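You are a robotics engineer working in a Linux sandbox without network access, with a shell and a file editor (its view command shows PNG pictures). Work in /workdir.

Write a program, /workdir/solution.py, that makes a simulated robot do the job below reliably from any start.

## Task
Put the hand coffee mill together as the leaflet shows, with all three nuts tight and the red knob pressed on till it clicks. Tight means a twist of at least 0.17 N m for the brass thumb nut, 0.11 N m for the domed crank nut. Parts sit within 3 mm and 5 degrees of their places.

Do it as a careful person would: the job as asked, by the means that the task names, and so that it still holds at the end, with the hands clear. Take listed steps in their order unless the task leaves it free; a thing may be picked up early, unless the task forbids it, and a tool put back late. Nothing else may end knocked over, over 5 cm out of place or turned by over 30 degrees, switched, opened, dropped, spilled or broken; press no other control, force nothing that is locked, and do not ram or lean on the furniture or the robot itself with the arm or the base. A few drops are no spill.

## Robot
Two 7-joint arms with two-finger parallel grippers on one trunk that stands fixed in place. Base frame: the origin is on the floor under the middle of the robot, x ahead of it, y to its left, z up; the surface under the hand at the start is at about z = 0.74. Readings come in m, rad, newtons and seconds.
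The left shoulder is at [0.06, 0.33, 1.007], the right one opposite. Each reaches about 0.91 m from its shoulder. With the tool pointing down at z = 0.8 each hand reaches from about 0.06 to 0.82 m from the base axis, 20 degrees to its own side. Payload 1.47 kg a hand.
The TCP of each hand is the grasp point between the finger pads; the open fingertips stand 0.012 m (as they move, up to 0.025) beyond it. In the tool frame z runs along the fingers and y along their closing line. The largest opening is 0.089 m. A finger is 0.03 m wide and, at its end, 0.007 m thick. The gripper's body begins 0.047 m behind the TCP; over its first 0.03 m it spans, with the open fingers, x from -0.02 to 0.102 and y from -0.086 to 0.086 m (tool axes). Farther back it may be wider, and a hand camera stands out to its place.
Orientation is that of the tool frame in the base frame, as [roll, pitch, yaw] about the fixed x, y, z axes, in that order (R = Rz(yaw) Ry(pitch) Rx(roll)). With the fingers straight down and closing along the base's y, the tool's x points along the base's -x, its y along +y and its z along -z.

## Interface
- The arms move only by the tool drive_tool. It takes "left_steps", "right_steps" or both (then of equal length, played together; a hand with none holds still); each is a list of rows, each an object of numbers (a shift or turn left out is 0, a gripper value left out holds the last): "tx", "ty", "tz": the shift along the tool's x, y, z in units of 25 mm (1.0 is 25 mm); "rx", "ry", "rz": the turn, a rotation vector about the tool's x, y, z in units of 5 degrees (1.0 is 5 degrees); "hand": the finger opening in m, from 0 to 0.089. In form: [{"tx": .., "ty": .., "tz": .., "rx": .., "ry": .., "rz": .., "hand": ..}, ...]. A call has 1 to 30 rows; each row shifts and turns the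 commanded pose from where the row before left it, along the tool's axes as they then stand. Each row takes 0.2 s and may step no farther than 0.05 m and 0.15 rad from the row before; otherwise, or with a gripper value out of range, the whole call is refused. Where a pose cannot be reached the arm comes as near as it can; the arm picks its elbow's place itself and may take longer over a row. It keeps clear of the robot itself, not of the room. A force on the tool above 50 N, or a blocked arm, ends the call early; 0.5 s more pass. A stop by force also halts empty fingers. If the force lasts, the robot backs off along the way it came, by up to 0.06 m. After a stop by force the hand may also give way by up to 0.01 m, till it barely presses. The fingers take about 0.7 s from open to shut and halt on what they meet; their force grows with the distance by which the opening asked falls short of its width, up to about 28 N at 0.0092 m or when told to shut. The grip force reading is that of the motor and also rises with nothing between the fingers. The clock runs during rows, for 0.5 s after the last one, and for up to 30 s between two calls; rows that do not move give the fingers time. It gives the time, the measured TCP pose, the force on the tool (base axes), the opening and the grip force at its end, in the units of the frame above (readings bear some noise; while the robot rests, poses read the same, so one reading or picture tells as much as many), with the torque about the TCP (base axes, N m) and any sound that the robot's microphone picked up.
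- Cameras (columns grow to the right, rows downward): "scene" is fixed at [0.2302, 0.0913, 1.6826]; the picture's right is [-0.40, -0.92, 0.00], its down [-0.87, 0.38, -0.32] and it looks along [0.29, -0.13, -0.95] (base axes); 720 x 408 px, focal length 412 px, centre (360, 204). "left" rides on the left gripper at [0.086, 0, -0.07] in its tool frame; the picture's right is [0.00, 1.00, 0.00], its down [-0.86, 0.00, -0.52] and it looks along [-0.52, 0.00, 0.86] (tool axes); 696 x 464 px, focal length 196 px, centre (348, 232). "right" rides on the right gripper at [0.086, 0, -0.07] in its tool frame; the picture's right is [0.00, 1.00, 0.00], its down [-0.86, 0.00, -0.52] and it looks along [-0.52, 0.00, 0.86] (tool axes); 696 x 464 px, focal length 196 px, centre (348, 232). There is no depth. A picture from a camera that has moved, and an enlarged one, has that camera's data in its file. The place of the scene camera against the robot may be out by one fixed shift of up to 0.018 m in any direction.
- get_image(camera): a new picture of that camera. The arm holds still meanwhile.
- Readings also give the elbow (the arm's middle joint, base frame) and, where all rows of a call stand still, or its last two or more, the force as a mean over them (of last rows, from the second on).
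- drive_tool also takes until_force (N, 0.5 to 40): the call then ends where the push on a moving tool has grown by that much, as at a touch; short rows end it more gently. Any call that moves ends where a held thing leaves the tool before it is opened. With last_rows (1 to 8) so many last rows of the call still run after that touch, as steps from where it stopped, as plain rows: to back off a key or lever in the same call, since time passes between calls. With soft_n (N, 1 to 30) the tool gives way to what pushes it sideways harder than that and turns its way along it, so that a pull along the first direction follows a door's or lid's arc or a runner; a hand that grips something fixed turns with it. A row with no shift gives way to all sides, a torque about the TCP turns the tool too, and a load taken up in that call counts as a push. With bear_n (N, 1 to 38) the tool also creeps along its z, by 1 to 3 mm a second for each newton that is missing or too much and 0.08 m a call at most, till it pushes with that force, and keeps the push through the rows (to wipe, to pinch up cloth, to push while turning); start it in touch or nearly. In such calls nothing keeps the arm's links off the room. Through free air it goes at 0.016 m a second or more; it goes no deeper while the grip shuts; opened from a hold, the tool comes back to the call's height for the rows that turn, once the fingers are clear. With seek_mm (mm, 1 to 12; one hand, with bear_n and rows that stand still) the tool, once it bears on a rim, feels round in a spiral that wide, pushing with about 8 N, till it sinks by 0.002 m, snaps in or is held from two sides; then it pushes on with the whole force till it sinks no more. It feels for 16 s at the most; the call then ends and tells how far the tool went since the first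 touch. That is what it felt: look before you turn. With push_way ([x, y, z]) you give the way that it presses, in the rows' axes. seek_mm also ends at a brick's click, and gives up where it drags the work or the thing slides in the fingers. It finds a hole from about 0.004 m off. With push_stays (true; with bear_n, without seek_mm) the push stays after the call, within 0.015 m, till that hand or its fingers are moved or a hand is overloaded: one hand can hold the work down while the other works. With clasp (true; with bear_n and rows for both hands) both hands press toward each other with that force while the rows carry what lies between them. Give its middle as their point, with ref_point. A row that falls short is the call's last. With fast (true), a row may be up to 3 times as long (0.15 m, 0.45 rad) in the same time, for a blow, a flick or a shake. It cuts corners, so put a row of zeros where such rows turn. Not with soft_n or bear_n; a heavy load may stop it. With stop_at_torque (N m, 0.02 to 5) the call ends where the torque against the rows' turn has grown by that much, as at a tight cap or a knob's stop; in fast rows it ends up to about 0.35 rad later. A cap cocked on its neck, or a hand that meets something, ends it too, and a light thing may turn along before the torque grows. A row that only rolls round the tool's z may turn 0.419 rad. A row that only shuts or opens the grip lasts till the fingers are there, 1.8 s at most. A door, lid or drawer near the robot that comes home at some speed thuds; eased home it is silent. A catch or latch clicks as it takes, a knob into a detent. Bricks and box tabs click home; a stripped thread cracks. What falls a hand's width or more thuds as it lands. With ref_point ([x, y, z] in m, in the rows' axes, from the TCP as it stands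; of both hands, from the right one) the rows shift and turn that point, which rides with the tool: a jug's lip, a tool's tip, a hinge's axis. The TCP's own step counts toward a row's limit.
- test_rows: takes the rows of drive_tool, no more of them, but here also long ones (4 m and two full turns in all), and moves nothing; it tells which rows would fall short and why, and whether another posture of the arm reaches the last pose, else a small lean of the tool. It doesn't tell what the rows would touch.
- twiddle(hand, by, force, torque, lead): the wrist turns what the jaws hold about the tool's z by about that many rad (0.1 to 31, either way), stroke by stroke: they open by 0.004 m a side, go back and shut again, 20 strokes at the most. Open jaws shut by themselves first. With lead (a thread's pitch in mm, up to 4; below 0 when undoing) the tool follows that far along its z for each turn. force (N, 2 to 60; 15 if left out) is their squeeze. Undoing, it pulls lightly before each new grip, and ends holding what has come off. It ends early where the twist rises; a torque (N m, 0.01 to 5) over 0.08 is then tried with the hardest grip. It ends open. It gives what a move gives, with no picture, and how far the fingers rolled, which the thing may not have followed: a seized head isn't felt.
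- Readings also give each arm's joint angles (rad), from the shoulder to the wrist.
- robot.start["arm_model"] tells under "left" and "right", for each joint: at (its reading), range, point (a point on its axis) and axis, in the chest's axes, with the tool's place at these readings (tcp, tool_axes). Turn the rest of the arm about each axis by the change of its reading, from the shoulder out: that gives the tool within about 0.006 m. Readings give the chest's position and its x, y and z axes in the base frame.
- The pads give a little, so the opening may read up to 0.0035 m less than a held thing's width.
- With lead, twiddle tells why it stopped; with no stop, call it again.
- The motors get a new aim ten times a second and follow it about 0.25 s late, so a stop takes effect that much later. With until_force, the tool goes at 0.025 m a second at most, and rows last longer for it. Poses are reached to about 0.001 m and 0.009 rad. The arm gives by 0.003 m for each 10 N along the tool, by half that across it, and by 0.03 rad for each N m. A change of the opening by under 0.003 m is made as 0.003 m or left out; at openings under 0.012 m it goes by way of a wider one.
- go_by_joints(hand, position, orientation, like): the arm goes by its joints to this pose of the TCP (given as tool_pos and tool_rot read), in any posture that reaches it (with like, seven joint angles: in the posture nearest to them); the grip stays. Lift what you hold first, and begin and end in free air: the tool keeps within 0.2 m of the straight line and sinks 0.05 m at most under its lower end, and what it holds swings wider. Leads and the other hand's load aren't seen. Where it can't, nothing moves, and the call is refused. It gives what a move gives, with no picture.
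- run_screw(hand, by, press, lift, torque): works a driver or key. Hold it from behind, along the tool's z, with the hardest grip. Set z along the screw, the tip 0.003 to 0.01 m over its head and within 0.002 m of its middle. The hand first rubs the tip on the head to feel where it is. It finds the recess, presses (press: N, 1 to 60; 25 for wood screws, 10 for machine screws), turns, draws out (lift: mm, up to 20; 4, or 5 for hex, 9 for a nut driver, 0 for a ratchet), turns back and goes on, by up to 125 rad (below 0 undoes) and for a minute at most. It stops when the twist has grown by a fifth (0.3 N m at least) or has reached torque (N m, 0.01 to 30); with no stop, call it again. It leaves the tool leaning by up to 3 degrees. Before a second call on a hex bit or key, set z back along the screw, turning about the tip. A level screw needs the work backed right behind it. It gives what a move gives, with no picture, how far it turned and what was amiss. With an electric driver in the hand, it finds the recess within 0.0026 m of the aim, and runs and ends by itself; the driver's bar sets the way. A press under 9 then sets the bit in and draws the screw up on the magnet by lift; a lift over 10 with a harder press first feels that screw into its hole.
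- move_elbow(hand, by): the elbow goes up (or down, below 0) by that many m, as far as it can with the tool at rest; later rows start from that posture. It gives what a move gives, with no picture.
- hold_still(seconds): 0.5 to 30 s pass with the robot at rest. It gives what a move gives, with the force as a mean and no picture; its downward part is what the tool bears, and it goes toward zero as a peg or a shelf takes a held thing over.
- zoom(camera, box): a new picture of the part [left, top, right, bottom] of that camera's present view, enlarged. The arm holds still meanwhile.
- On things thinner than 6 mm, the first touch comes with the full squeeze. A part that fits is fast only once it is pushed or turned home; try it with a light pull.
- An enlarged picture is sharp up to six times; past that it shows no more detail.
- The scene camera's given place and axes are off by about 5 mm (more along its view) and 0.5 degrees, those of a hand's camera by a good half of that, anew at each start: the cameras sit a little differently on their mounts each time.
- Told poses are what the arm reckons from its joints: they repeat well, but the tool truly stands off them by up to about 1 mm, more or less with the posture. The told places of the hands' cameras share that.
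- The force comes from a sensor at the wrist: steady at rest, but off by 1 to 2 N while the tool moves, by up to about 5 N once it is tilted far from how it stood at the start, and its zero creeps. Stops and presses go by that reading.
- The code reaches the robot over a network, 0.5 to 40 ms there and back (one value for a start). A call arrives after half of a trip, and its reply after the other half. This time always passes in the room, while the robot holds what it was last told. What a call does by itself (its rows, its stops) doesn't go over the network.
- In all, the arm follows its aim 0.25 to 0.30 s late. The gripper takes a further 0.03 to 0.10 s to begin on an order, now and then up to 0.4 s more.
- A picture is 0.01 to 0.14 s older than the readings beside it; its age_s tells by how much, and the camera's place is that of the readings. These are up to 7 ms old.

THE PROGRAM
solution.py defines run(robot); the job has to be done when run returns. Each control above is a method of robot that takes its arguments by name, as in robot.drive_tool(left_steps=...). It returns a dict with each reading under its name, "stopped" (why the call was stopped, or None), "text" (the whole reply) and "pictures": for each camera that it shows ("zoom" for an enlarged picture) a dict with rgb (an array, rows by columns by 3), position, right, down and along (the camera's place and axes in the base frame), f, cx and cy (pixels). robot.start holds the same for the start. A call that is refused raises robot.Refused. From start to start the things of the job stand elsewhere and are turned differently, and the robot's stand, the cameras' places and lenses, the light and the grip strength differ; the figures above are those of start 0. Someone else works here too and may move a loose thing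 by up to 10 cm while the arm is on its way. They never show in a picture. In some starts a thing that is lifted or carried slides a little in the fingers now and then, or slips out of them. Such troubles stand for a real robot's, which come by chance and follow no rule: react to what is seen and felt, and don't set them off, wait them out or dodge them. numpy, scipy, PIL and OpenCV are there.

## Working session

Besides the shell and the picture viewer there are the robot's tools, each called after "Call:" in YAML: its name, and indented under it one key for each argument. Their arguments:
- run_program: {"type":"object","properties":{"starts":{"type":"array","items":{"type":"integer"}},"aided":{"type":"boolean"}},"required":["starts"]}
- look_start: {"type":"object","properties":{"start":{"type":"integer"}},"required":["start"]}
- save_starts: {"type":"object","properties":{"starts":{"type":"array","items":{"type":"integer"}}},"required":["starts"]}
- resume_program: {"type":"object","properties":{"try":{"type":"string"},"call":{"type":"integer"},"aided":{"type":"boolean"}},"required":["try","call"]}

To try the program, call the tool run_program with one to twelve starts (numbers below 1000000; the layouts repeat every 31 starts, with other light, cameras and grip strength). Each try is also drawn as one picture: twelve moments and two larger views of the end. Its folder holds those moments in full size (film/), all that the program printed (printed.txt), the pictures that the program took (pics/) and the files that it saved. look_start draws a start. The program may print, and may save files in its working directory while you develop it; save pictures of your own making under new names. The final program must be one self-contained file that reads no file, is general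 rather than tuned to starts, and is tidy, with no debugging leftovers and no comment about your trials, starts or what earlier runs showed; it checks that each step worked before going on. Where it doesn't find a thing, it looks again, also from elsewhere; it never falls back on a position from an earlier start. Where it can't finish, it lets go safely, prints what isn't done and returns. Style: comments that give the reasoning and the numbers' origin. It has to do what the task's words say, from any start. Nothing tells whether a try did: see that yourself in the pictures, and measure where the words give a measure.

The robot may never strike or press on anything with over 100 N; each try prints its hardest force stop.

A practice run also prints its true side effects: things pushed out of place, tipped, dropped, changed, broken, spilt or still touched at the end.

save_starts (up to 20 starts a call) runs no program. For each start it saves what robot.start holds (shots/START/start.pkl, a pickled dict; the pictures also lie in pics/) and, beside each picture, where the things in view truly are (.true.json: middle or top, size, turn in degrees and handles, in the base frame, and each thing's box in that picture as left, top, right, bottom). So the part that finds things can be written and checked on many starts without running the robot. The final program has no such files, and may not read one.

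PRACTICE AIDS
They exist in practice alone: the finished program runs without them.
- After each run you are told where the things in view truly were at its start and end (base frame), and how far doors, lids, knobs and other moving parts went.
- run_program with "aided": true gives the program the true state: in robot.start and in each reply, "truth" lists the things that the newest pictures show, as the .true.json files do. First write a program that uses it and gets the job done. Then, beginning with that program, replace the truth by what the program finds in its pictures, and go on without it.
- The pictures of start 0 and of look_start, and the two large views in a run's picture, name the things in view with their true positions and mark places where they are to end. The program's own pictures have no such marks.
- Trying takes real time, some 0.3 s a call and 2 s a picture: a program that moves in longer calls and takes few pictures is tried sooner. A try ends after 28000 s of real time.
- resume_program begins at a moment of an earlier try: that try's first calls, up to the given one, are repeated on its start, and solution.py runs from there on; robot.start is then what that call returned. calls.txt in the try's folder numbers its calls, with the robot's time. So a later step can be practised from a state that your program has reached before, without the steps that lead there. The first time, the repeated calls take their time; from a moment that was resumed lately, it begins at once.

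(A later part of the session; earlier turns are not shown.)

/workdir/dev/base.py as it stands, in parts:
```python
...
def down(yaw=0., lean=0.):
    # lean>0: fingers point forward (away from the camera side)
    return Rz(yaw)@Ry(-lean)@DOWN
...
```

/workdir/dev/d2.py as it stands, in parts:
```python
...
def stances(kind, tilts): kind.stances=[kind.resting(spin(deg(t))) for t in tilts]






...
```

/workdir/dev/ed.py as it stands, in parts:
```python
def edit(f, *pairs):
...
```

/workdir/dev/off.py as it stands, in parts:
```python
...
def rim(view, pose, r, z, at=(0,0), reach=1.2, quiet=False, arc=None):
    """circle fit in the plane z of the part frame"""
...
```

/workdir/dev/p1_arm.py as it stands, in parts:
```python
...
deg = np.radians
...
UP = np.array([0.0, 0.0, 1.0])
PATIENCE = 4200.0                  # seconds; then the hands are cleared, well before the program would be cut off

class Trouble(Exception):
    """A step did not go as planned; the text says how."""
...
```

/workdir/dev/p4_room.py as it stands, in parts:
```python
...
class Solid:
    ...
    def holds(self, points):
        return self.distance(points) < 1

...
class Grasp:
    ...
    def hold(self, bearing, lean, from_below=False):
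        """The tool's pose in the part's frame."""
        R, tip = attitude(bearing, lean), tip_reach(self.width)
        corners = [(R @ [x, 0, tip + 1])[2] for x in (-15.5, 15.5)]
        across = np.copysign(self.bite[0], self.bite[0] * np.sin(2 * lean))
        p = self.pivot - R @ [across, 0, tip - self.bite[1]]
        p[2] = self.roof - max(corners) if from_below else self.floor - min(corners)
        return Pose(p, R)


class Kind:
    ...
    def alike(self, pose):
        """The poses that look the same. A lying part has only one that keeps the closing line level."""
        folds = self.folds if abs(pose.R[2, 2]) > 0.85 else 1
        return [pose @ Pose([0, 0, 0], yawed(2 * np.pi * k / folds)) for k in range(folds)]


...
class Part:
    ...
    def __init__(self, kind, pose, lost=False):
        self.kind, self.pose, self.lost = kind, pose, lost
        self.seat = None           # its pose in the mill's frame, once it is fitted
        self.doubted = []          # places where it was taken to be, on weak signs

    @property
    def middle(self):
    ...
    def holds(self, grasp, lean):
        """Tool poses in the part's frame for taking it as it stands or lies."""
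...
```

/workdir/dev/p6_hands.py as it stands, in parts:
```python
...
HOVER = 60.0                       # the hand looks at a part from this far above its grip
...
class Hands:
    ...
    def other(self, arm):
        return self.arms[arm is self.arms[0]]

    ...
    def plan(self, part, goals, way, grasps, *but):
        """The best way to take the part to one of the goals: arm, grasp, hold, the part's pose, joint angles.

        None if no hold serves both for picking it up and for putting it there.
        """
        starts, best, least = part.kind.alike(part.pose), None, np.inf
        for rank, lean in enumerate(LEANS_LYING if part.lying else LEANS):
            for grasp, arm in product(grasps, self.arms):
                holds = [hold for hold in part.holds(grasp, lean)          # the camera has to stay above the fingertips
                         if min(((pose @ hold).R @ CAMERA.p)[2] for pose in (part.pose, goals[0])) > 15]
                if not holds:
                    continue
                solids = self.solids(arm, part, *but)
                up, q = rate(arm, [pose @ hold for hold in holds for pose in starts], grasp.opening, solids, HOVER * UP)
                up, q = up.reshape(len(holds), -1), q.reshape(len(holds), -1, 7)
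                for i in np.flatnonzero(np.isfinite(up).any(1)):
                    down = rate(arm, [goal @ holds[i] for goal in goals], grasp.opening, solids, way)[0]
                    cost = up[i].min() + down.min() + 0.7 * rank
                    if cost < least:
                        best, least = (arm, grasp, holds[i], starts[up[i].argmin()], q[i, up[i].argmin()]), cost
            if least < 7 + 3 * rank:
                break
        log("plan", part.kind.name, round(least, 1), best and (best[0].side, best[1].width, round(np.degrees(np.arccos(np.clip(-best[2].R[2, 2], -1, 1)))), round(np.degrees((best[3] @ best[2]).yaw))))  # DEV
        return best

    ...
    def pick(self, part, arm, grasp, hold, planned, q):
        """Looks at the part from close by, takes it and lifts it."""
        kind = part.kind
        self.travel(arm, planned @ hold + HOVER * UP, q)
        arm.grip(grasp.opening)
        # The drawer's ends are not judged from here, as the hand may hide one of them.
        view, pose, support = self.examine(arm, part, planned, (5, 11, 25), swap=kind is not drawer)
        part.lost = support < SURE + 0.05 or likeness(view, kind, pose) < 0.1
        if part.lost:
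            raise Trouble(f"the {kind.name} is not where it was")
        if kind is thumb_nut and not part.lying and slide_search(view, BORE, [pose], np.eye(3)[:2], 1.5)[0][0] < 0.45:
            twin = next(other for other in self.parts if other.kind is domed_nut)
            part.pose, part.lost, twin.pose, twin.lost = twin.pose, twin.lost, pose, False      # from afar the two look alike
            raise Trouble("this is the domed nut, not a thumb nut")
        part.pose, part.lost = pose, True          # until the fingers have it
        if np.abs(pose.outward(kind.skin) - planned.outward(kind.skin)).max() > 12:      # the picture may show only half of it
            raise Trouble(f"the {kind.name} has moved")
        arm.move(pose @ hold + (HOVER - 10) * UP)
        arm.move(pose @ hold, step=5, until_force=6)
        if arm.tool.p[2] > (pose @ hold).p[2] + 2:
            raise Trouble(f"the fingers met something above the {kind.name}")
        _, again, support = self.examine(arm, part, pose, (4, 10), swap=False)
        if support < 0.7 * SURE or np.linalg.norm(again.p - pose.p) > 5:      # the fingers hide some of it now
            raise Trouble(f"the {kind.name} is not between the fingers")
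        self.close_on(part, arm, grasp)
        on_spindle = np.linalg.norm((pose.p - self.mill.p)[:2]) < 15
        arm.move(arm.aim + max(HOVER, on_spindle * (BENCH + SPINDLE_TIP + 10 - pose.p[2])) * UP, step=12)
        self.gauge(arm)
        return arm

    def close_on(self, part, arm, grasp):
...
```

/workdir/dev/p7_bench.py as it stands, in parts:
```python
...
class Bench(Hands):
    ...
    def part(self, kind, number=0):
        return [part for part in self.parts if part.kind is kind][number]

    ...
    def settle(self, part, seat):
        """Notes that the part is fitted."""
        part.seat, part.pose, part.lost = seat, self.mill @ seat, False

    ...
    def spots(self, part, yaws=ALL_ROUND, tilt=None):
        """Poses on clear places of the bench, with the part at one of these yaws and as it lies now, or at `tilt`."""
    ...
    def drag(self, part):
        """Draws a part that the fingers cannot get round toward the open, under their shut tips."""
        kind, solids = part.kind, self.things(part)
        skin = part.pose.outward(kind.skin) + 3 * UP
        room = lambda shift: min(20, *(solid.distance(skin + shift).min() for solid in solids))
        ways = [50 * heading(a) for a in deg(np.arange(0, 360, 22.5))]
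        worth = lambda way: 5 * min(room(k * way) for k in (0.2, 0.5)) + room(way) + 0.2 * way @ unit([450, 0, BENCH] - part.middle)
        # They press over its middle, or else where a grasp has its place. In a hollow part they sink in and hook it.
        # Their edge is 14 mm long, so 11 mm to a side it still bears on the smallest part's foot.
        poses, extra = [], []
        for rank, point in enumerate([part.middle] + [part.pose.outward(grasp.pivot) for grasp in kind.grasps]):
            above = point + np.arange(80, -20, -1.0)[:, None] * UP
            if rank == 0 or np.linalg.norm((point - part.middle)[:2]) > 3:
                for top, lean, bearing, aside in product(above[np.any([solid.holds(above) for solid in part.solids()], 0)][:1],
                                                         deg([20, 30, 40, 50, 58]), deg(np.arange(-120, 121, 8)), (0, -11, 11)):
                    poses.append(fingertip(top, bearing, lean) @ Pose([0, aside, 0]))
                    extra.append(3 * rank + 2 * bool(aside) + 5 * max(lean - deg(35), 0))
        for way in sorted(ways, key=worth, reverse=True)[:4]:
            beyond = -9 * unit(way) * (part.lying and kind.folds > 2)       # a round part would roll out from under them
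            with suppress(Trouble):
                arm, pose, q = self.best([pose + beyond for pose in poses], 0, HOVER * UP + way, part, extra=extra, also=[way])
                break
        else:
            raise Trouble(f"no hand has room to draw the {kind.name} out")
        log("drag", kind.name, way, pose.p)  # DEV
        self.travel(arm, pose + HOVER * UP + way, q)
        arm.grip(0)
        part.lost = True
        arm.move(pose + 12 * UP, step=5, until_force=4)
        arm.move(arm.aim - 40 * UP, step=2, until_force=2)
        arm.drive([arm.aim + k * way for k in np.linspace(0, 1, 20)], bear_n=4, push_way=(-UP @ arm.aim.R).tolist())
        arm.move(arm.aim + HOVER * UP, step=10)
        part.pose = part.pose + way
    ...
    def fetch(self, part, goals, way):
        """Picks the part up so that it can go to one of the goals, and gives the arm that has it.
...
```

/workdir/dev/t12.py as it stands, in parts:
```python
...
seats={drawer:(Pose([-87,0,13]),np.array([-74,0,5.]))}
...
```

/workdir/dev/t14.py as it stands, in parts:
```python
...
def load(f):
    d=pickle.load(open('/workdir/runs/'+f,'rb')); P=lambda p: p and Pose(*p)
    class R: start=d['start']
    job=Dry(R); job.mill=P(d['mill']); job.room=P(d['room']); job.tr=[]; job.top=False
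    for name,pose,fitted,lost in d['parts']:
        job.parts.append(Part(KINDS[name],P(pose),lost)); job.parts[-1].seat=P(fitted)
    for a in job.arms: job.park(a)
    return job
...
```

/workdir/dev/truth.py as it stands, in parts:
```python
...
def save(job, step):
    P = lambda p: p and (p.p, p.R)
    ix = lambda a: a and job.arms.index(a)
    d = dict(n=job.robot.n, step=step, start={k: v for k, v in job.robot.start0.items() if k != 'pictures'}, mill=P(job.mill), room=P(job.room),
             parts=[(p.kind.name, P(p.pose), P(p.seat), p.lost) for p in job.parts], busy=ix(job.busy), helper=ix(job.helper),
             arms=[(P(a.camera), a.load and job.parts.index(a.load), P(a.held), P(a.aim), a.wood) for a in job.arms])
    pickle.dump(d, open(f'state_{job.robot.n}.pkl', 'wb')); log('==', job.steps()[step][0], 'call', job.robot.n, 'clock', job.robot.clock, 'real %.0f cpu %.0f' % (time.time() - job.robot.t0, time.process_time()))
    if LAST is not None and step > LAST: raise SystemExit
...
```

```bash
cd /workdir; mkdir -p dev/old/v063; cp dev/p[1-8]_*.py dev/old/v063/; cat > /tmp/e1.py <<'EOF'
from ed import edit
edit('p1_arm.py',('PATIENCE = 4200.0 ','PATIENCE = 2800.0 '))
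edit('p4_room.py',
('''        p = self.pivot - R @ [across, 0, tip - self.bite[1]]
''','''        if from_below and self.roof < 18:      # on a low rim only the pad's lowest corner bears, so that goes to the axis
            across *= 2
        p = self.pivot - R @ [across, 0, tip - self.bite[1]]
'''),
('''        self.doubted = []          # places where it was taken to be, on weak signs
''','''        self.doubted = []          # places where it was taken to be, on weak signs
        self.missed = []           # holds that failed on it as it lay
'''))
edit('p6_hands.py',
('''                    cost = up[i].min() + down.min() + 0.7 * rank
''','''                    missed = sum(np.allclose(holds[i].R[2], other.R[2], atol=0.02) for other in part.missed)
                    cost = up[i].min() + down.min() + 0.7 * rank + 100 * missed
'''),
('''        self.close_on(part, arm, grasp)
        on_spindle''','''        if part.lying:
            part.missed.append(hold)               # it stays noted only if the fingers fail
        self.close_on(part, arm, grasp)
        part.missed = []
        on_spindle'''))
edit('p7_bench.py',
('''        # Their edge is 14 mm long, so 11 mm to a side it still bears on the smallest part's foot.
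''','''        # Their edge is 14 mm long, so 14 mm to a side it still bears on the smallest part's rim.
'''),
('(0, -11, 11)):','(0, -9, 9, -14, 14)):'),
('3 * rank + 2 * bool(aside) +','3 * rank + 0.25 * abs(aside) +'),
('''        for way in sorted(ways, key=worth, reverse=True)[:4]:
''','''        for way in sorted(ways, key=worth, reverse=True)[:3]:
'''),
('part, extra=extra, also=[way])','part,\n                                         extra=extra, least=-2, also=[way])'),
('''        else:
            raise Trouble(f"no hand has room to draw''','''        else:
            part.lost = True           # it may have been mistaken, so it is sought anew
            part.doubted.append(part.middle)
            raise Trouble(f"no hand has room to draw'''))
EOF
PYTHONPATH=/workdir/dev python3 /tmp/e1.py; cd dev; cat > t23.py <<'EOF'
from t14 import *
import off
off.log=lambda *a: print('   ',*a,flush=True) if a[0] in('drag','plan') and a[2] is not None and 'inf' not in str(a[2]) else None
job=load('053_start16/state_328.pkl')
if sys.argv[1]=='a':
    for k in (bush,cover): job.settle(job.part(k),seats[k][0])
    k=collar; p=job.part(k); p.pose=p.pose+[0,3,0]
else:
    k=thumb_nut; p=job.part(k); p.seat=None; p.pose=k.stances[-1]+[408,20,0]
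t0=time.time(); arm=job.fetch(p,k.alike(job.mill@seats[k][0]),seats[k][1]); print(job.tr,time.time()-t0)
if k is thumb_nut:
    p.pose=k.stances[-1]+[408,20,0]; arm.load=None; G=job.spots(p,tilt=deg(90)); a=job.plan(p,[g+10*UP for g in G],HOVER*UP,k.grasps); p.missed=[a[2]]; b=job.plan(p,[g+10*UP for g in G],HOVER*UP,k.grasps); print(a[2].R[2],b[2].R[2])
EOF
(timeout 45 python3 -u t23.py a > /tmp/a.txt 2>&1 & timeout 45 python3 -u t23.py b > /tmp/b.txt 2>&1; wait); cat /tmp/a.txt /tmp/b.txt; ./final.sh; cp ../solution.py old/solution_final_b.py
```

```text
    drag collar [-50.   0.   0.] [ 866.17 -184.2   779.11]
    plan collar 5.9 ('right', 31.6, 30, 0)
['drag', 'pick:coll32'] 10.522781133651733
    plan thumb nut 11.6 ('left', 24.2, 150, -45)
    plan thumb nut 4.3 ('right', 24.2, 30, -116)
['pick:thum24', 'HAND', 'pick:thum24'] 9.93791937828064
Traceback (most recent call last):
  File "/workdir/dev/t23.py", line 12, in <module>
    p.pose=k.stances[-1]+[408,20,0]; arm.load=None; G=job.spots(p,tilt=deg(90)); a=job.plan(p,[g+10*UP for g in G],HOVER*UP,k.grasps); p.missed=[a[2]]; b=job.plan(p,[g+10*UP for g in G],HOVER*UP,k.grasps); print(a[2].R[2],b[2].R[2])
                                                                                                                                                 ~^^^
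TypeError: 'NoneType' object is not subscriptable
2147 ../solution.py
```

```bash
cd /workdir; grep -n "^PATIENCE" solution.py; python3 -m py_compile solution.py && echo ok; wc -l solution.py; cmp solution.py dev/old/solution_final_b.py && echo same
```

```text
19:PATIENCE = 2800.0                  # seconds; then the hands are cleared, well before the program would be cut off
ok
2147 solution.py
same
```

Call:
run_program:
  starts: [264,277]

```text
start 264: the program ran to its end; ended at 1125 s after 604 calls; force stops 0; side effects: none; picture: runs/064_start264/film.png
truly, at the start (base frame, m): grounds drawer middle [0.585, 0.224, 0.759], turned 99.0 degrees; ring burr middle [0.407, -0.056, 0.752], turned 56.0 degrees; burr spindle middle [0.693, -0.192, 0.816], turned -87.0 degrees; bean hopper middle [0.638, -0.07, 0.765], turned -45.0 degrees; white bearing bush middle [0.807, -0.204, 0.751], turned 160.0 degrees; wooden hopper cover middle [0.712, 0.262, 0.745], turned -72.0 degrees; brass spacer collar middle [0.869, -0.172, 0.745], turned -125.0 degrees; crank arm middle [0.442, 0.162, 0.753], turned 91.0 degrees; brass thumb nut middle [0.399, 0.295, 0.749], turned 112.0 degrees; brass thumb nut middle [0.538, 0.134, 0.749], turned -68.0 degrees; domed crank nut middle [0.446, -0.165, 0.751], turned -121.0 degrees; red crank knob middle [0.482, 0.048, 0.754], turned -131.0 degrees; drip tower stand middle [0.533, -0.295, 0.854], turned -90.0 degrees; coffee carafe middle [0.488, -0.432, 0.776], turned -90.0 degrees; white stone filter middle [0.403, -0.432, 0.757], turned -90.0 degrees; grounds cylinder middle [0.588, -0.432, 0.781], turned -90.0 degrees
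truly, at the end (base frame, m): grounds drawer middle [0.636, 0.065, 0.771], turned -91.0 degrees; ring burr middle [0.667, 0.065, 0.825], turned -155.0 degrees; burr spindle middle [0.667, 0.065, 0.86], turned -93.0 degrees; bean hopper middle [0.667, 0.065, 0.85], turned -91.0 degrees; wooden hopper cover middle [0.667, 0.065, 0.88], turned -131.0 degrees; brass spacer collar middle [0.667, 0.065, 0.894], turned -104.0 degrees; crank arm middle [0.666, 0.026, 0.911], turned -91.0 degrees; brass thumb nut middle [0.619, 0.114, 0.84], turned -143.0 degrees; brass thumb nut middle [0.715, 0.015, 0.841], turned 149.0 degrees; domed crank nut middle [0.667, 0.065, 0.922], turned 158.0 degrees; red crank knob middle [0.666, -0.016, 0.926], turned -175.0 degrees; white stone filter middle [0.403, -0.432, 0.757], turned -90.0 degrees; steel knurled nut middle [0.403, -0.498, 0.749], turned -90.0 degrees; coffee carafe middle [0.488, -0.432, 0.776], turned -90.0 degrees; peg block middle [0.293, -0.577, 0.756], turned -90.0 degrees; black handwheel middle [0.498, 0.348, 0.746], turned -90.0 degrees
the mill is put together

start 277: the program ran to its end; ended at 1367 s after 703 calls; force stops 3, the hardest at 50 N; side effects: none; picture: runs/064_start277/film.png
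truly, at the start (base frame, m): grounds drawer middle [0.625, 0.167, 0.759], turned -77.0 degrees; ring burr middle [0.372, -0.13, 0.752], turned 64.0 degrees; burr spindle middle [0.743, -0.24, 0.816], turned -90.0 degrees; bean hopper middle [0.635, -0.196, 0.765], turned -41.0 degrees; white bearing bush middle [0.498, -0.259, 0.751], turned -66.0 degrees; wooden hopper cover middle [0.743, 0.091, 0.745], turned -85.0 degrees; brass spacer collar middle [0.514, -0.016, 0.745], turned 33.0 degrees; crank arm middle [0.497, 0.105, 0.753], turned -73.0 degrees; brass thumb nut middle [0.405, 0.121, 0.749], turned 8.0 degrees; brass thumb nut middle [0.503, -0.074, 0.749], turned 22.0 degrees; domed crank nut middle [0.388, -0.194, 0.751], turned -112.0 degrees; red crank knob middle [0.853, -0.295, 0.754], turned -178.0 degrees; black handwheel middle [0.498, 0.248, 0.746], turned -90.0 degrees; black handwheel middle [0.574, 0.248, 0.746], turned -90.0 degrees; coffee mill box middle [0.66, -0.035, 0.791], turned -90.0 degrees; drip tower stand middle [0.533, -0.395, 0.854], turned -90.0 degrees
truly, at the end (base frame, m): grounds drawer middle [0.636, -0.034, 0.771], turned -91.0 degrees; ring burr middle [0.667, -0.036, 0.825], turned 131.0 degrees; burr spindle middle [0.667, -0.035, 0.86], turned -96.0 degrees; bean hopper middle [0.667, -0.036, 0.85], turned -91.0 degrees; white bearing bush middle [0.667, -0.035, 0.877], turned 78.0 degrees; wooden hopper cover middle [0.667, -0.036, 0.88], turned -56.0 degrees; brass spacer collar middle [0.667, -0.036, 0.894], turned -80.0 degrees; crank arm middle [0.668, -0.074, 0.912], turned -88.0 degrees; brass thumb nut middle [0.619, 0.014, 0.84], turned -130.0 degrees; brass thumb nut middle [0.715, -0.085, 0.841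], turned 93.0 degrees; domed crank nut middle [0.667, -0.035, 0.922], turned -80.0 degrees; red crank knob middle [0.922, -0.266, 0.753], turned 113.0 degrees; blue index cap middle [0.462, 0.428, 0.747], turned -90.0 degrees; white stone filter middle [0.403, -0.532, 0.757], turned -90.0 degrees; red index cap middle [0.462, 0.488, 0.747], turned -90.0 degrees; coffee carafe middle [0.488, -0.532, 0.776], turned -90.0 degrees
press the knob on: the right arm did not get to [ 870. -281.  858.]
press the knob on: the right arm did not get to [ 870. -281.  858.]
press the knob on: the right arm did not get to [ 870. -281.  858.]
press the knob on: the right arm did not get to [ 868. -281.  854.]
press the knob on: the right arm did not get to [ 868. -281.  854.]
press the knob on: the right arm did not get to [ 868. -281.  854.]
press the knob on: the right arm did not get to [ 868. -281.  854.]
not done: press the knob on; turn the crank to its place
```

```bash
cd /workdir; sed -i 's/^PATIENCE = 2800.0  /PATIENCE = 25000.0 /' solution.py; grep -n "^PATIENCE" solution.py; python3 -m py_compile solution.py && echo ok; diff solution.py dev/old/solution_final_b.py; cat runs/064_start277/printed.txt | tail -20; grep -n -i -E "stop|force" runs/064_start277/calls.txt | cut -c1-220 | tail -12; tail -75 runs/064_start277/calls.txt | cut -c1-170
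```

```text
19:PATIENCE = 25000.0                 # seconds; then the hands are cleared, well before the program would be cut off
ok
19c19
< PATIENCE = 25000.0                 # seconds; then the hands are cleared, well before the program would be cut off
---
> PATIENCE = 2800.0                  # seconds; then the hands are cleared, well before the program would be cut off
press the knob on: the right arm did not get to [ 870. -281.  858.]
press the knob on: the right arm did not get to [ 870. -281.  858.]
press the knob on: the right arm did not get to [ 870. -281.  858.]
press the knob on: the right arm did not get to [ 868. -281.  854.]
press the knob on: the right arm did not get to [ 868. -281.  854.]
press the knob on: the right arm did not get to [ 868. -281.  854.]
press the knob on: the right arm did not get to [ 868. -281.  854.]
not done: press the knob on; turn the crank to its place
629 1186.2 s zoom
630 1189.8 s go_by_joints
631 1189.8 s zoom
632 1191.5 s go_by_joints
633 1191.5 s zoom
634 1193.2 s go_by_joints
635 1194.5 s go_by_joints
636 1194.5 s zoom
637 1201.8 s go_by_joints
638 1202.7 s go_by_joints
639 1203.5 s drive_tool
640 1203.5 s zoom
641 1208.3 s go_by_joints
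642 1210.3 s go_by_joints
643 1211.0 s drive_tool
644 1211.0 s zoom
645 1218.7 s go_by_joints
646 1220.6 s go_by_joints
647 1221.4 s drive_tool
648 1221.4 s zoom
649 1226.3 s go_by_joints
650 1227.8 s drive_tool
651 1227.8 s zoom
652 1233.9 s go_by_joints
653 1234.6 s drive_tool
654 1234.6 s zoom
655 1240.6 s go_by_joints
656 1241.3 s drive_tool
657 1241.3 s zoom
658 1245.8 s go_by_joints
659 1246.6 s drive_tool
660 1246.6 s zoom
661 1252.2 s go_by_joints
662 1252.9 s drive_tool
663 1252.9 s zoom
664 1256.6 s go_by_joints
665 1258.2 s drive_tool
666 1258.2 s zoom
667 1263.2 s go_by_joints
668 1263.2 s zoom
669 1275.4 s go_by_joints
670 1278.1 s go_by_joints
671 1279.2 s go_by_joints
672 1282.9 s drive_tool
673 1285.3 s go_by_joints
674 1286.2 s go_by_joints
675 1286.2 s zoom
676 1286.6 s zoom
677 1291.8 s go_by_joints
678 1291.8 s zoom
679 1303.0 s go_by_joints
680 1305.0 s go_by_joints
681 1306.3 s go_by_joints
682 1309.2 s drive_tool
683 1311.5 s go_by_joints
684 1312.4 s go_by_joints
685 1312.4 s zoom
686 1312.8 s zoom
687 1318.0 s go_by_joints
688 1318.0 s zoom
689 1329.5 s go_by_joints
690 1331.5 s go_by_joints
691 1332.8 s go_by_joints
692 1335.8 s drive_tool
693 1338.2 s go_by_joints
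694 1339.1 s go_by_joints
695 1339.1 s zoom
696 1339.6 s zoom
697 1344.9 s go_by_joints
698 1344.9 s zoom
699 1357.7 s go_by_joints
700 1359.6 s go_by_joints
701 1360.8 s go_by_joints
702 1363.8 s drive_tool
703 1366.9 s go_by_joints
```

View /workdir/runs/064_start277/film.png

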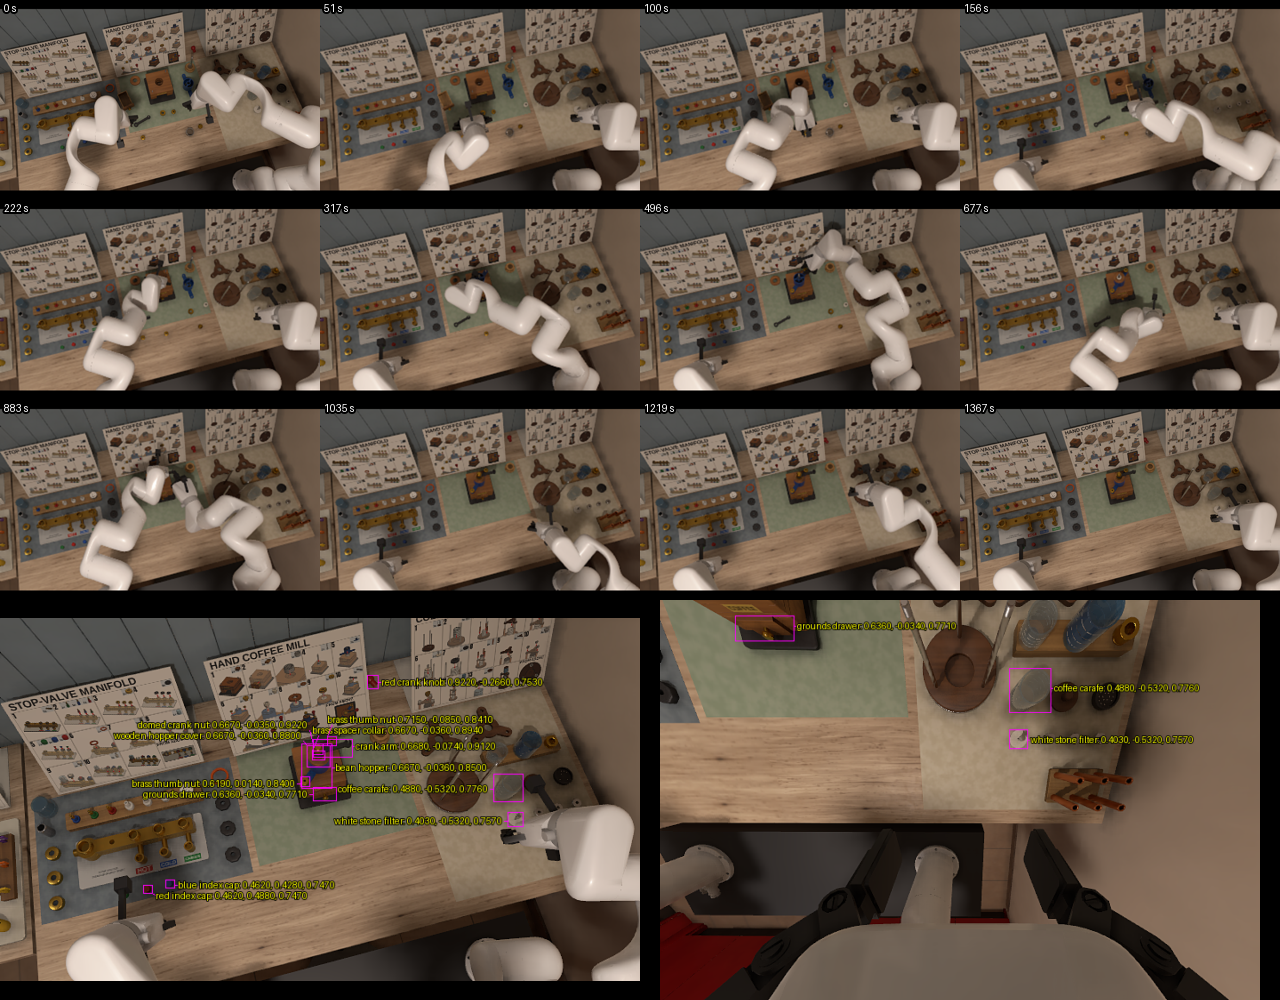

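View /workdir/runs/064_start264/film.png

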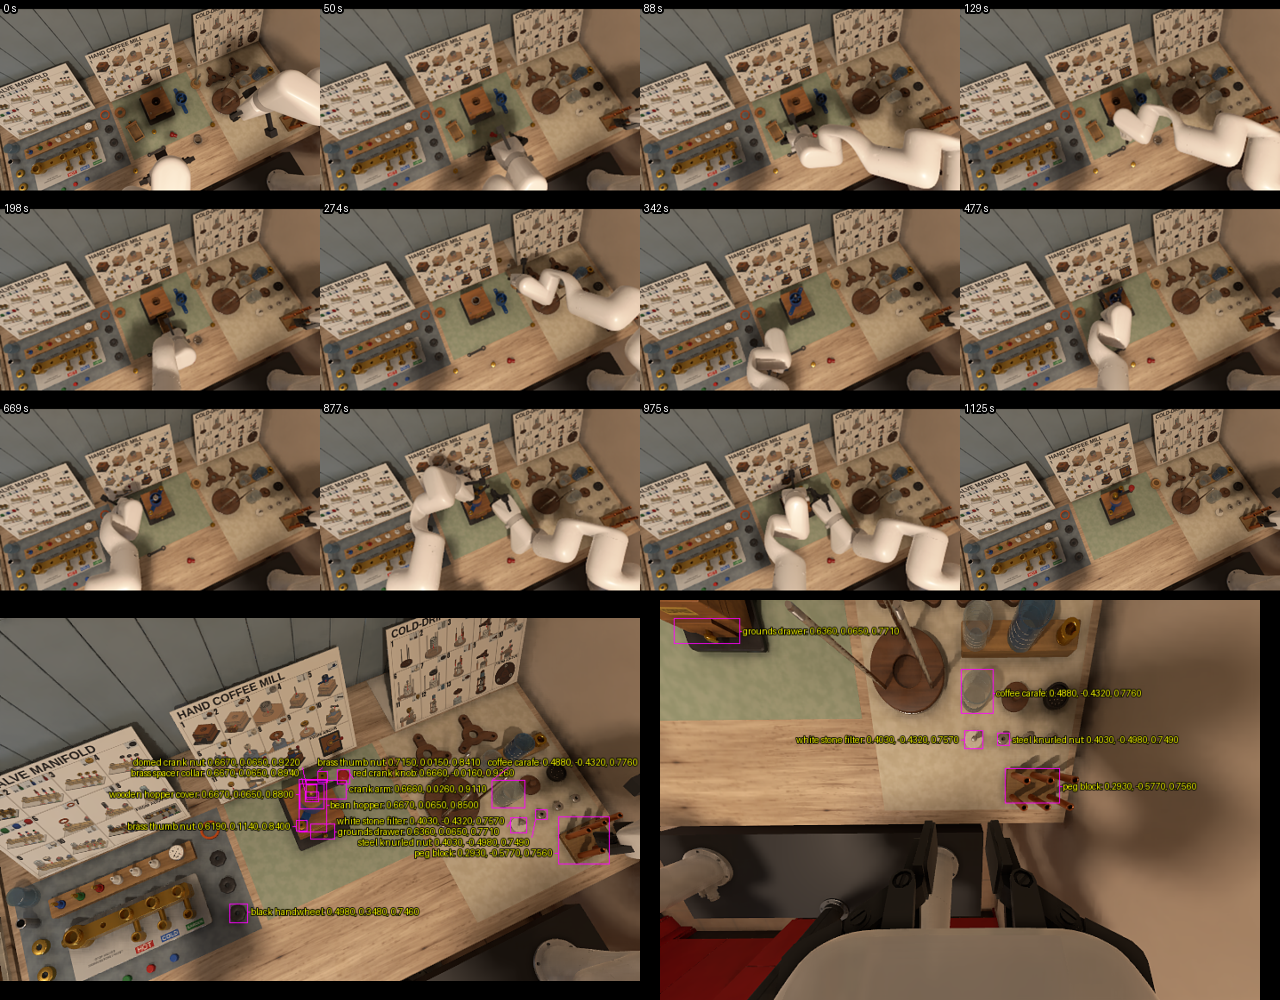

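```bash
cd /workdir; ls runs/064_start277 runs/064_start277/film | head -30; awk '$2>985 && $2<1190' runs/064_start277/calls.txt | cut -c1-120 | tr '\n' ';' | cut -c1-3500; echo; ls runs/064_start277/pics | tail -45 | tr '\n' ' '; grep -n "did not get to" solution.py
```

```text
runs/064_start277:
calls.txt
film
film.png
pics
printed.txt
solution.py

runs/064_start277/film:
00_0s.png
01_51s.png
02_100s.png
03_156s.png
04_222s.png
05_317s.png
06_496s.png
07_677s.png
08_883s.png
09_1035s.png
10_1219s.png
11_1367s.png
538 985.5 s go_by_joints;539 985.5 s zoom;540 987.2 s go_by_joints;541 987.2 s zoom;542 993.1 s go_by_joints;543 993.1 s zoom;544 995.3 s go_by_joints;545 997.0 s go_by_joints;546 997.0 s zoom;547 999.5 s go_by_joints;548 999.5 s zoom;549 1006.5 s go_by_joints;550 1008.6 s go_by_joints;551 1009.3 s drive_tool;552 1009.3 s zoom;553 1013.4 s go_by_joints;554 1014.6 s go_by_joints;555 1015.3 s drive_tool;556 1015.4 s zoom;557 1021.1 s go_by_joints;558 1022.3 s go_by_joints;559 1023.0 s drive_tool;560 1023.0 s zoom;561 1026.9 s go_by_joints;562 1027.7 s drive_tool;563 1027.7 s zoom;564 1033.8 s go_by_joints;565 1034.6 s drive_tool;566 1034.6 s zoom;567 1039.7 s go_by_joints;568 1040.5 s drive_tool;569 1040.5 s zoom;570 1045.3 s go_by_joints;571 1048.7 s go_by_joints;572 1049.4 s drive_tool;573 1049.4 s zoom;574 1053.7 s go_by_joints;575 1054.5 s drive_tool;576 1054.5 s zoom;577 1058.6 s go_by_joints;578 1060.6 s go_by_joints;579 1061.3 s drive_tool;580 1061.4 s zoom;581 1071.6 s go_by_joints;582 1073.5 s go_by_joints;583 1074.7 s go_by_joints;584 1076.0 s drive_tool;585 1079.5 s drive_tool;586 1082.5 s drive_tool;587 1087.2 s drive_tool;588 1088.9 s drive_tool;589 1091.2 s go_by_joints;590 1092.5 s drive_tool;591 1092.5 s zoom;592 1095.8 s go_by_joints;593 1095.8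 s zoom;594 1098.2 s go_by_joints;595 1098.2 s zoom;596 1100.1 s go_by_joints;597 1101.2 s go_by_joints;598 1101.2 s zoom;599 1112.5 s go_by_joints;600 1113.6 s go_by_joints;601 1117.4 s drive_tool;602 1119.6 s go_by_joints;603 1120.5 s go_by_joints;604 1120.5 s zoom;605 1120.9 s zoom;606 1126.4 s go_by_joints;607 1126.4 s zoom;608 1137.8 s go_by_joints;609 1139.7 s go_by_joints;610 1140.8 s go_by_joints;611 1143.7 s drive_tool;612 1146.2 s go_by_joints;613 1147.1 s go_by_joints;614 1147.2 s zoom;615 1147.6 s zoom;616 1153.9 s go_by_joints;617 1153.9 s zoom;618 1166.7 s go_by_joints;619 1168.6 s go_by_joints;620 1169.7 s go_by_joints;621 1172.6 s drive_tool;622 1175.2 s go_by_joints;623 1176.0 s go_by_joints;624 1176.0 s zoom;625 1176.5 s zoom;626 1183.7 s go_by_joints;627 1185.4 s go_by_joints;628 1186.2 s drive_tool;629 1186.2 s zoom;630 1189.8 s go_by_joints;631 1189.8 s zoom;

683_zoom.png 685_zoom.json 685_zoom.png 687_zoom.json 687_zoom.png 690_zoom.json 690_zoom.png 694_zoom.json 694_zoom.png 698_zoom.json 698_zoom.png 703_zoom.json 703_zoom.png 706_zoom.json 706_zoom.png 709_zoom.json 709_zoom.png 712_zoom.json 712_zoom.png 715_zoom.json 715_zoom.png 718_zoom.json 718_zoom.png 721_zoom.json 721_zoom.png 723_zoom.json 723_zoom.png 731_zoom.json 731_zoom.png 732_zoom.json 732_zoom.png 734_zoom.json 734_zoom.png 741_zoom.json 741_zoom.png 742_zoom.json 742_zoom.png 744_zoom.json 744_zoom.png 751_zoom.json 751_zoom.png 752_zoom.json 752_zoom.png 754_zoom.json 754_zoom.png 280:            raise Trouble(f"the {self.side} arm did not get to {goal.p.round()}")
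```

```bash
cd /workdir; python3 - <<'E'
import glob,os,json
from PIL import Image, ImageDraw
fs=sorted(glob.glob('runs/064_start277/pics/*.png'))
fs=[f for f in fs if 615<=int(os.path.basename(f)[:3])<=685]
print([os.path.basename(f) for f in fs])
W,H=300,220
n=len(fs); cols=5; rows=(n+cols-1)//cols
M=Image.new('RGB',(cols*W,rows*H))
for i,f in enumerate(fs):
    im=Image.open(f).convert('RGB'); im.thumbnail((W,H))
    d=ImageDraw.Draw(im); d.text((2,2),os.path.basename(f),fill=(255,255,0))
    M.paste(im,((i%cols)*W,(i//cols)*H))
M.save('/tmp/m277.png')
E
```

```text
['618_zoom.png', '621_zoom.png', '625_zoom.png', '628_zoom.png', '632_zoom.png', '644_zoom.png', '646_zoom.png', '648_zoom.png', '651_zoom.png', '657_zoom.png', '658_zoom.png', '660_zoom.png', '667_zoom.png', '668_zoom.png', '671_zoom.png', '678_zoom.png', '679_zoom.png', '683_zoom.png', '685_zoom.png']
```

View /tmp/m277.png

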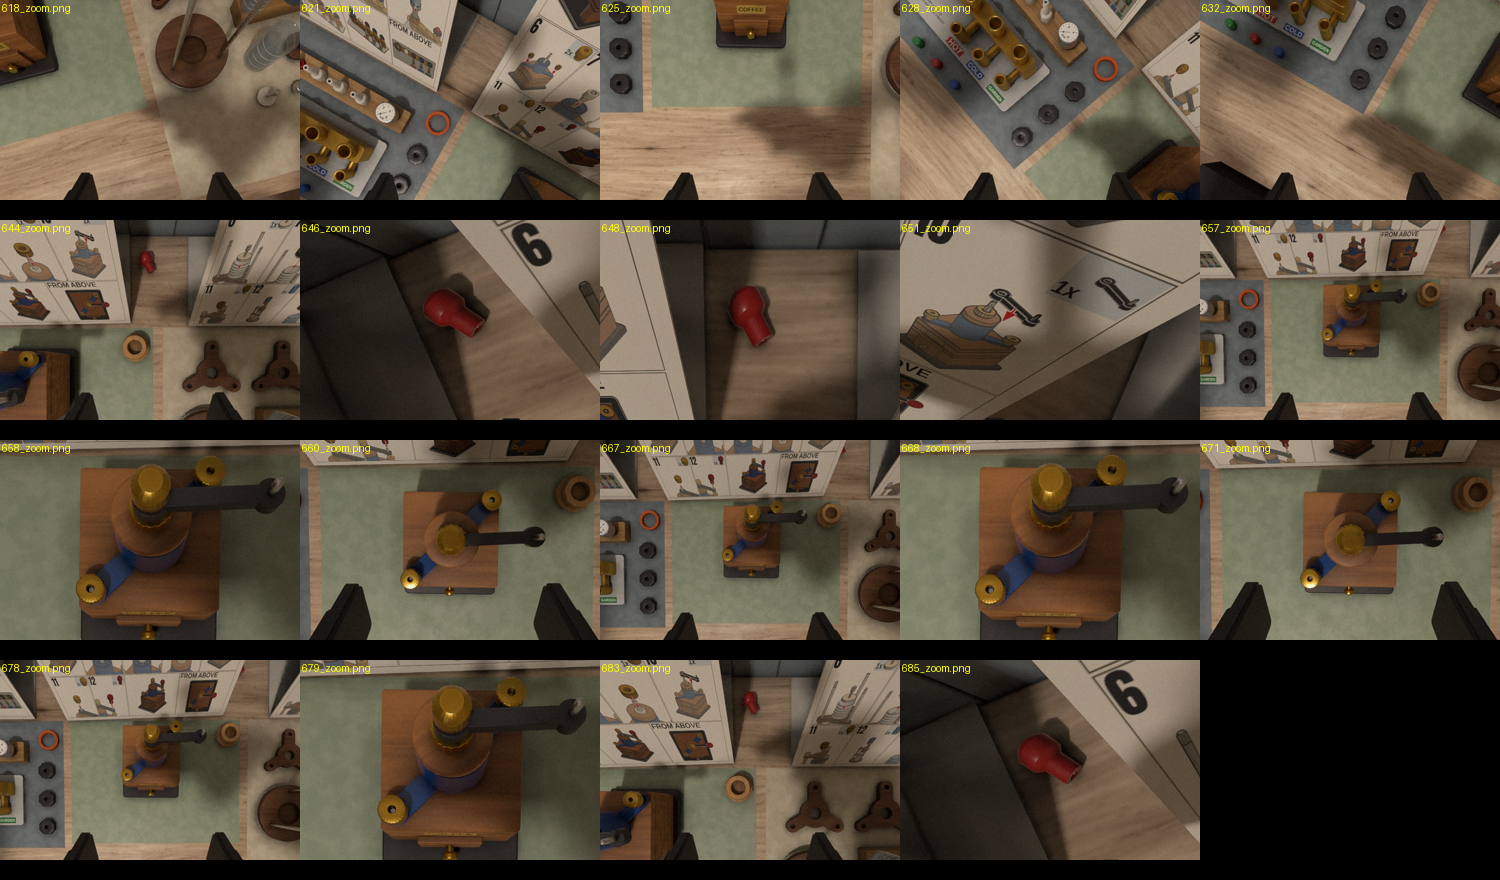

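```bash
cd /workdir; sed -n 1,60p solution.py | cut -c1-150; echo ...; sed -n 255,300p solution.py | cut -c1-150; echo ...; tail -90 solution.py | cut -c1-150; grep -n -E "open\(|pickle|imwrite|\.save\(|truth" solution.py
```

```text
"""Puts the hand coffee mill together in the order of its leaflet.

Lengths are in mm and angles in rad, in the base frame, unless a comment says otherwise.
The sizes of parts and hand were measured on enlarged, rectified camera pictures.
"""
import time
from contextlib import suppress
from functools import cache
from itertools import product

import cv2
import numpy as np
from scipy.optimize import least_squares, linear_sum_assignment
from scipy.spatial.transform import Rotation

deg = np.radians
BENCH = 740.0                      # height of the bench top
UP = np.array([0.0, 0.0, 1.0])
PATIENCE = 25000.0                 # seconds; then the hands are cleared, well before the program would be cut off


class Trouble(Exception):
    """A step did not go as planned; the text says how."""


# ---------------------------------------------------------------- geometry

def spin(vector):
    """The rotation matrix of a rotation vector."""
    return Rotation.from_rotvec(vector).as_matrix()


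def spin_of(matrix):
    """The rotation vector of a rotation matrix."""
    return Rotation.from_matrix(matrix).as_rotvec()


def yawed(angle):
    return spin(UP * angle)


def heading(angle):
    return np.array([np.cos(angle), np.sin(angle), 0.0])


def wrap(angle, period=2 * np.pi):
    return (angle + period / 2) % period - period / 2


def unit(v):
    return v / np.maximum(np.linalg.norm(v, axis=-1, keepdims=True), 1e-9)


class Pose:
    """A place and an orientation; a @ b is b carried along with a."""

    def __init__(self, p, R=None):
        self.p = np.array(p, float)
        self.R = np.eye(3) if R is None else np.array(R, float)

...
        p, R, _, _ = self.forward(angles)
        steep = R[:, 2, 2] < -0.25
        wide = np.linalg.norm(p - np.linspace(p[0], p[-1], 41), axis=1).max() > 180 or p[:, 2].min() < p[[0, -1], 2].min() - 40
        k = 20 * wide if steep[-1] else max(np.flatnonzero(steep), default=0) - 1
        if k > 4:
            self.swing(Pose(p[k], R[k]), angles[k])
            return self.swing(goal, q)
        by_rows = not steep[-1]
        if steep[-1]:
            try:
                self.read(self.robot.go_by_joints(hand=self.side, position=(goal.p / 1000).tolist(), like=q.tolist(),
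                                                  orientation=Rotation.from_matrix(goal.R).as_euler("xyz").tolist()))
                self.aim = self.tool if self.stopped else goal
                self.check_load()
            except self.robot.Refused:
                by_rows = True
        if by_rows:
            shifts = np.linalg.norm(np.diff(p, axis=0), axis=1) / 24
            turns = np.linalg.norm(spin_of(R[1:] @ R[:-1].transpose(0, 2, 1)), axis=1) / ROW_TURN
            p, R, _, _ = self.forward(np.linspace(self.q, q, int(40 * max(*shifts, *turns)) + 2))
            self.follow([*map(Pose, p[1:-1], R[1:-1]), goal])
            if not self.stopped and abs(self.q[2] - q[2]) > 0.15:
                self.read(self.robot.move_elbow(hand=self.side, by=0.2))
        self.idle_force = self.force
        if self.stopped or np.linalg.norm(self.tool.p - goal.p) > 5:
            raise Trouble(f"the {self.side} arm did not get to {goal.p.round()}")

    def grip(self, width):
        self.drive([self.aim], hand=width)

    def picture(self, box):
        return View(self.robot.zoom(camera=self.side, box=box)["pictures"]["zoom"], self)

    def look(self, centre, radius):
        """An enlarged picture that holds a ball of this radius round `centre`."""
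        x, y, z = (self.tool @ self.camera).inward(np.asarray(centre, float))
        half = int(np.clip(196 * radius * (x * x + y * y + z * z) / max(z, 20) ** 3, 39, 232))
        u = int(np.clip(348 + 196 * x / z, 1.5 * half, 696 - 1.5 * half))
        v = int(np.clip(232 + 196 * y / z, half, 464 - half))
        return self.picture([max(0, u - 3 * half // 2), v - half, min(696, u + 3 * half // 2), v + half])


# ---------------------------------------------------------------- pictures

def hand_blocks(width):
    """The hand as boxes (low corner, high corner) in the tool frame, fingers first."""
...
            if clicked:
                break
        arm.move(arm.aim + 40 * UP, step=4)
        if not clicked:
            raise Trouble("the knob did not click")

    def set_crank(self):
        """Turns the crank by its knob to where the leaflet shows it."""
        part, grasp = self.part(knob), knob.grasps[0]
        for _ in range(4):
            turn = wrap(CRANK_YAW - self.crank_yaw())
            if abs(turn) < deg(2):
                return
            holds = [pose @ grasp.hold(0, deg(30)) + 10 * UP for pose in knob.alike(part.pose)]
            arm, tool, q = self.best(holds, grasp.opening, 40 * UP, part)
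            self.travel(arm, tool + 40 * UP, q)
            arm.grip(grasp.opening)
            arm.move(tool, step=4, until_force=4)
            arm.grip(0)
            arm.move(tool.turned(np.clip(turn, -0.3, 0.3) * UP, self.mill.p), step=2, until_force=4)
            arm.grip(grasp.opening)
            arm.move(arm.aim + 40 * UP, step=10)
        raise Trouble("the crank does not stay at its place")

    def clear_hands(self):
        """Lifts the working hand off the work, takes the helping hand away and puts down what is held."""
        arm = self.busy
        if arm:
            if not arm.load and 4 < arm.width < 80:
                arm.grip(arm.width + 6)
            if arm.tool.p[2] < BENCH + 270:
                arm.move(arm.aim + HOVER * UP, step=5, until_force=10)
        if self.helper:
            self.relieve_helper()
        for arm in (arm for arm in self.arms if arm.load):
            # The place that it came from suits this hold in any case, but the spindle would have to find its rest.
            self.set_down(arm, self.spots(arm.load) + [arm.load.pose] * (arm.load.kind is not spindle))

    def recover(self, doubt):
        """After a trouble, finds the mill and all lost parts anew; in `doubt`, also the parts that lay round the hand."""
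        near = [part for part in self.loose() if doubt and self.busy and np.linalg.norm(part.middle - self.busy.tool.p) < 150]
        self.clear_hands()
        if self.parts:
            self.find_mill(self.busy or self.arms[1])
            self.search_all()
            for part in near:
                part.lost = True
                self.search(part)

    def steps(self):
        put = lambda kind, z, depth, yaw=0: lambda: self.put(self.part(kind), Pose([0, 0, z], yawed(yaw)), depth)
        return [("find the mill and its parts", self.survey),
                ("lead the drawer into its slot", self.enter_drawer),
                ("push the drawer home", self.push_drawer),
                ("put the ring burr in", put(ring, LID - POCKET_DEPTH, 13)),
                ("stand the spindle in", put(spindle, SPINDLE_FOOT, 41)),
                ("put the hopper on", put(hopper, LID, 99, deg(-45))),
                ("tighten the first thumb nut", lambda: self.fit_thumb_nut(0)),
                ("tighten the second thumb nut", lambda: self.fit_thumb_nut(1)),
                ("put the bush on", put(bush, 126, 58)),
                ("put the cover on", put(cover, 135, 49)),
                ("put the collar on", put(collar, 149, 35)),
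                ("put the crank on", self.fit_crank),
                ("tighten the domed nut", self.fit_domed_nut),
                ("press the knob on", self.press_knob),
                ("turn the crank to its place", self.set_crank)]


def run(robot):
    job = Job(robot)
    steps = job.steps()
    troubles = 0
    while steps and troubles < 7 and time.monotonic() < job.closing_time:
        name, step = steps[0]
        try:
            if troubles:
                job.recover(doubt=troubles == 3)
            step()
            steps, troubles = steps[1:], 0
        except Exception as trouble:       # whatever went wrong, the way on is to look anew
            print(f"{name}: {trouble}")
            troubles += 1
    try:
        if steps:
            job.clear_hands()
        if job.busy:
            job.park(job.busy)
    except Exception as trouble:
        print(f"clearing the hands: {trouble}")
    print("not done: " + "; ".join(name for name, _ in steps) if steps else "the mill is put together")
```

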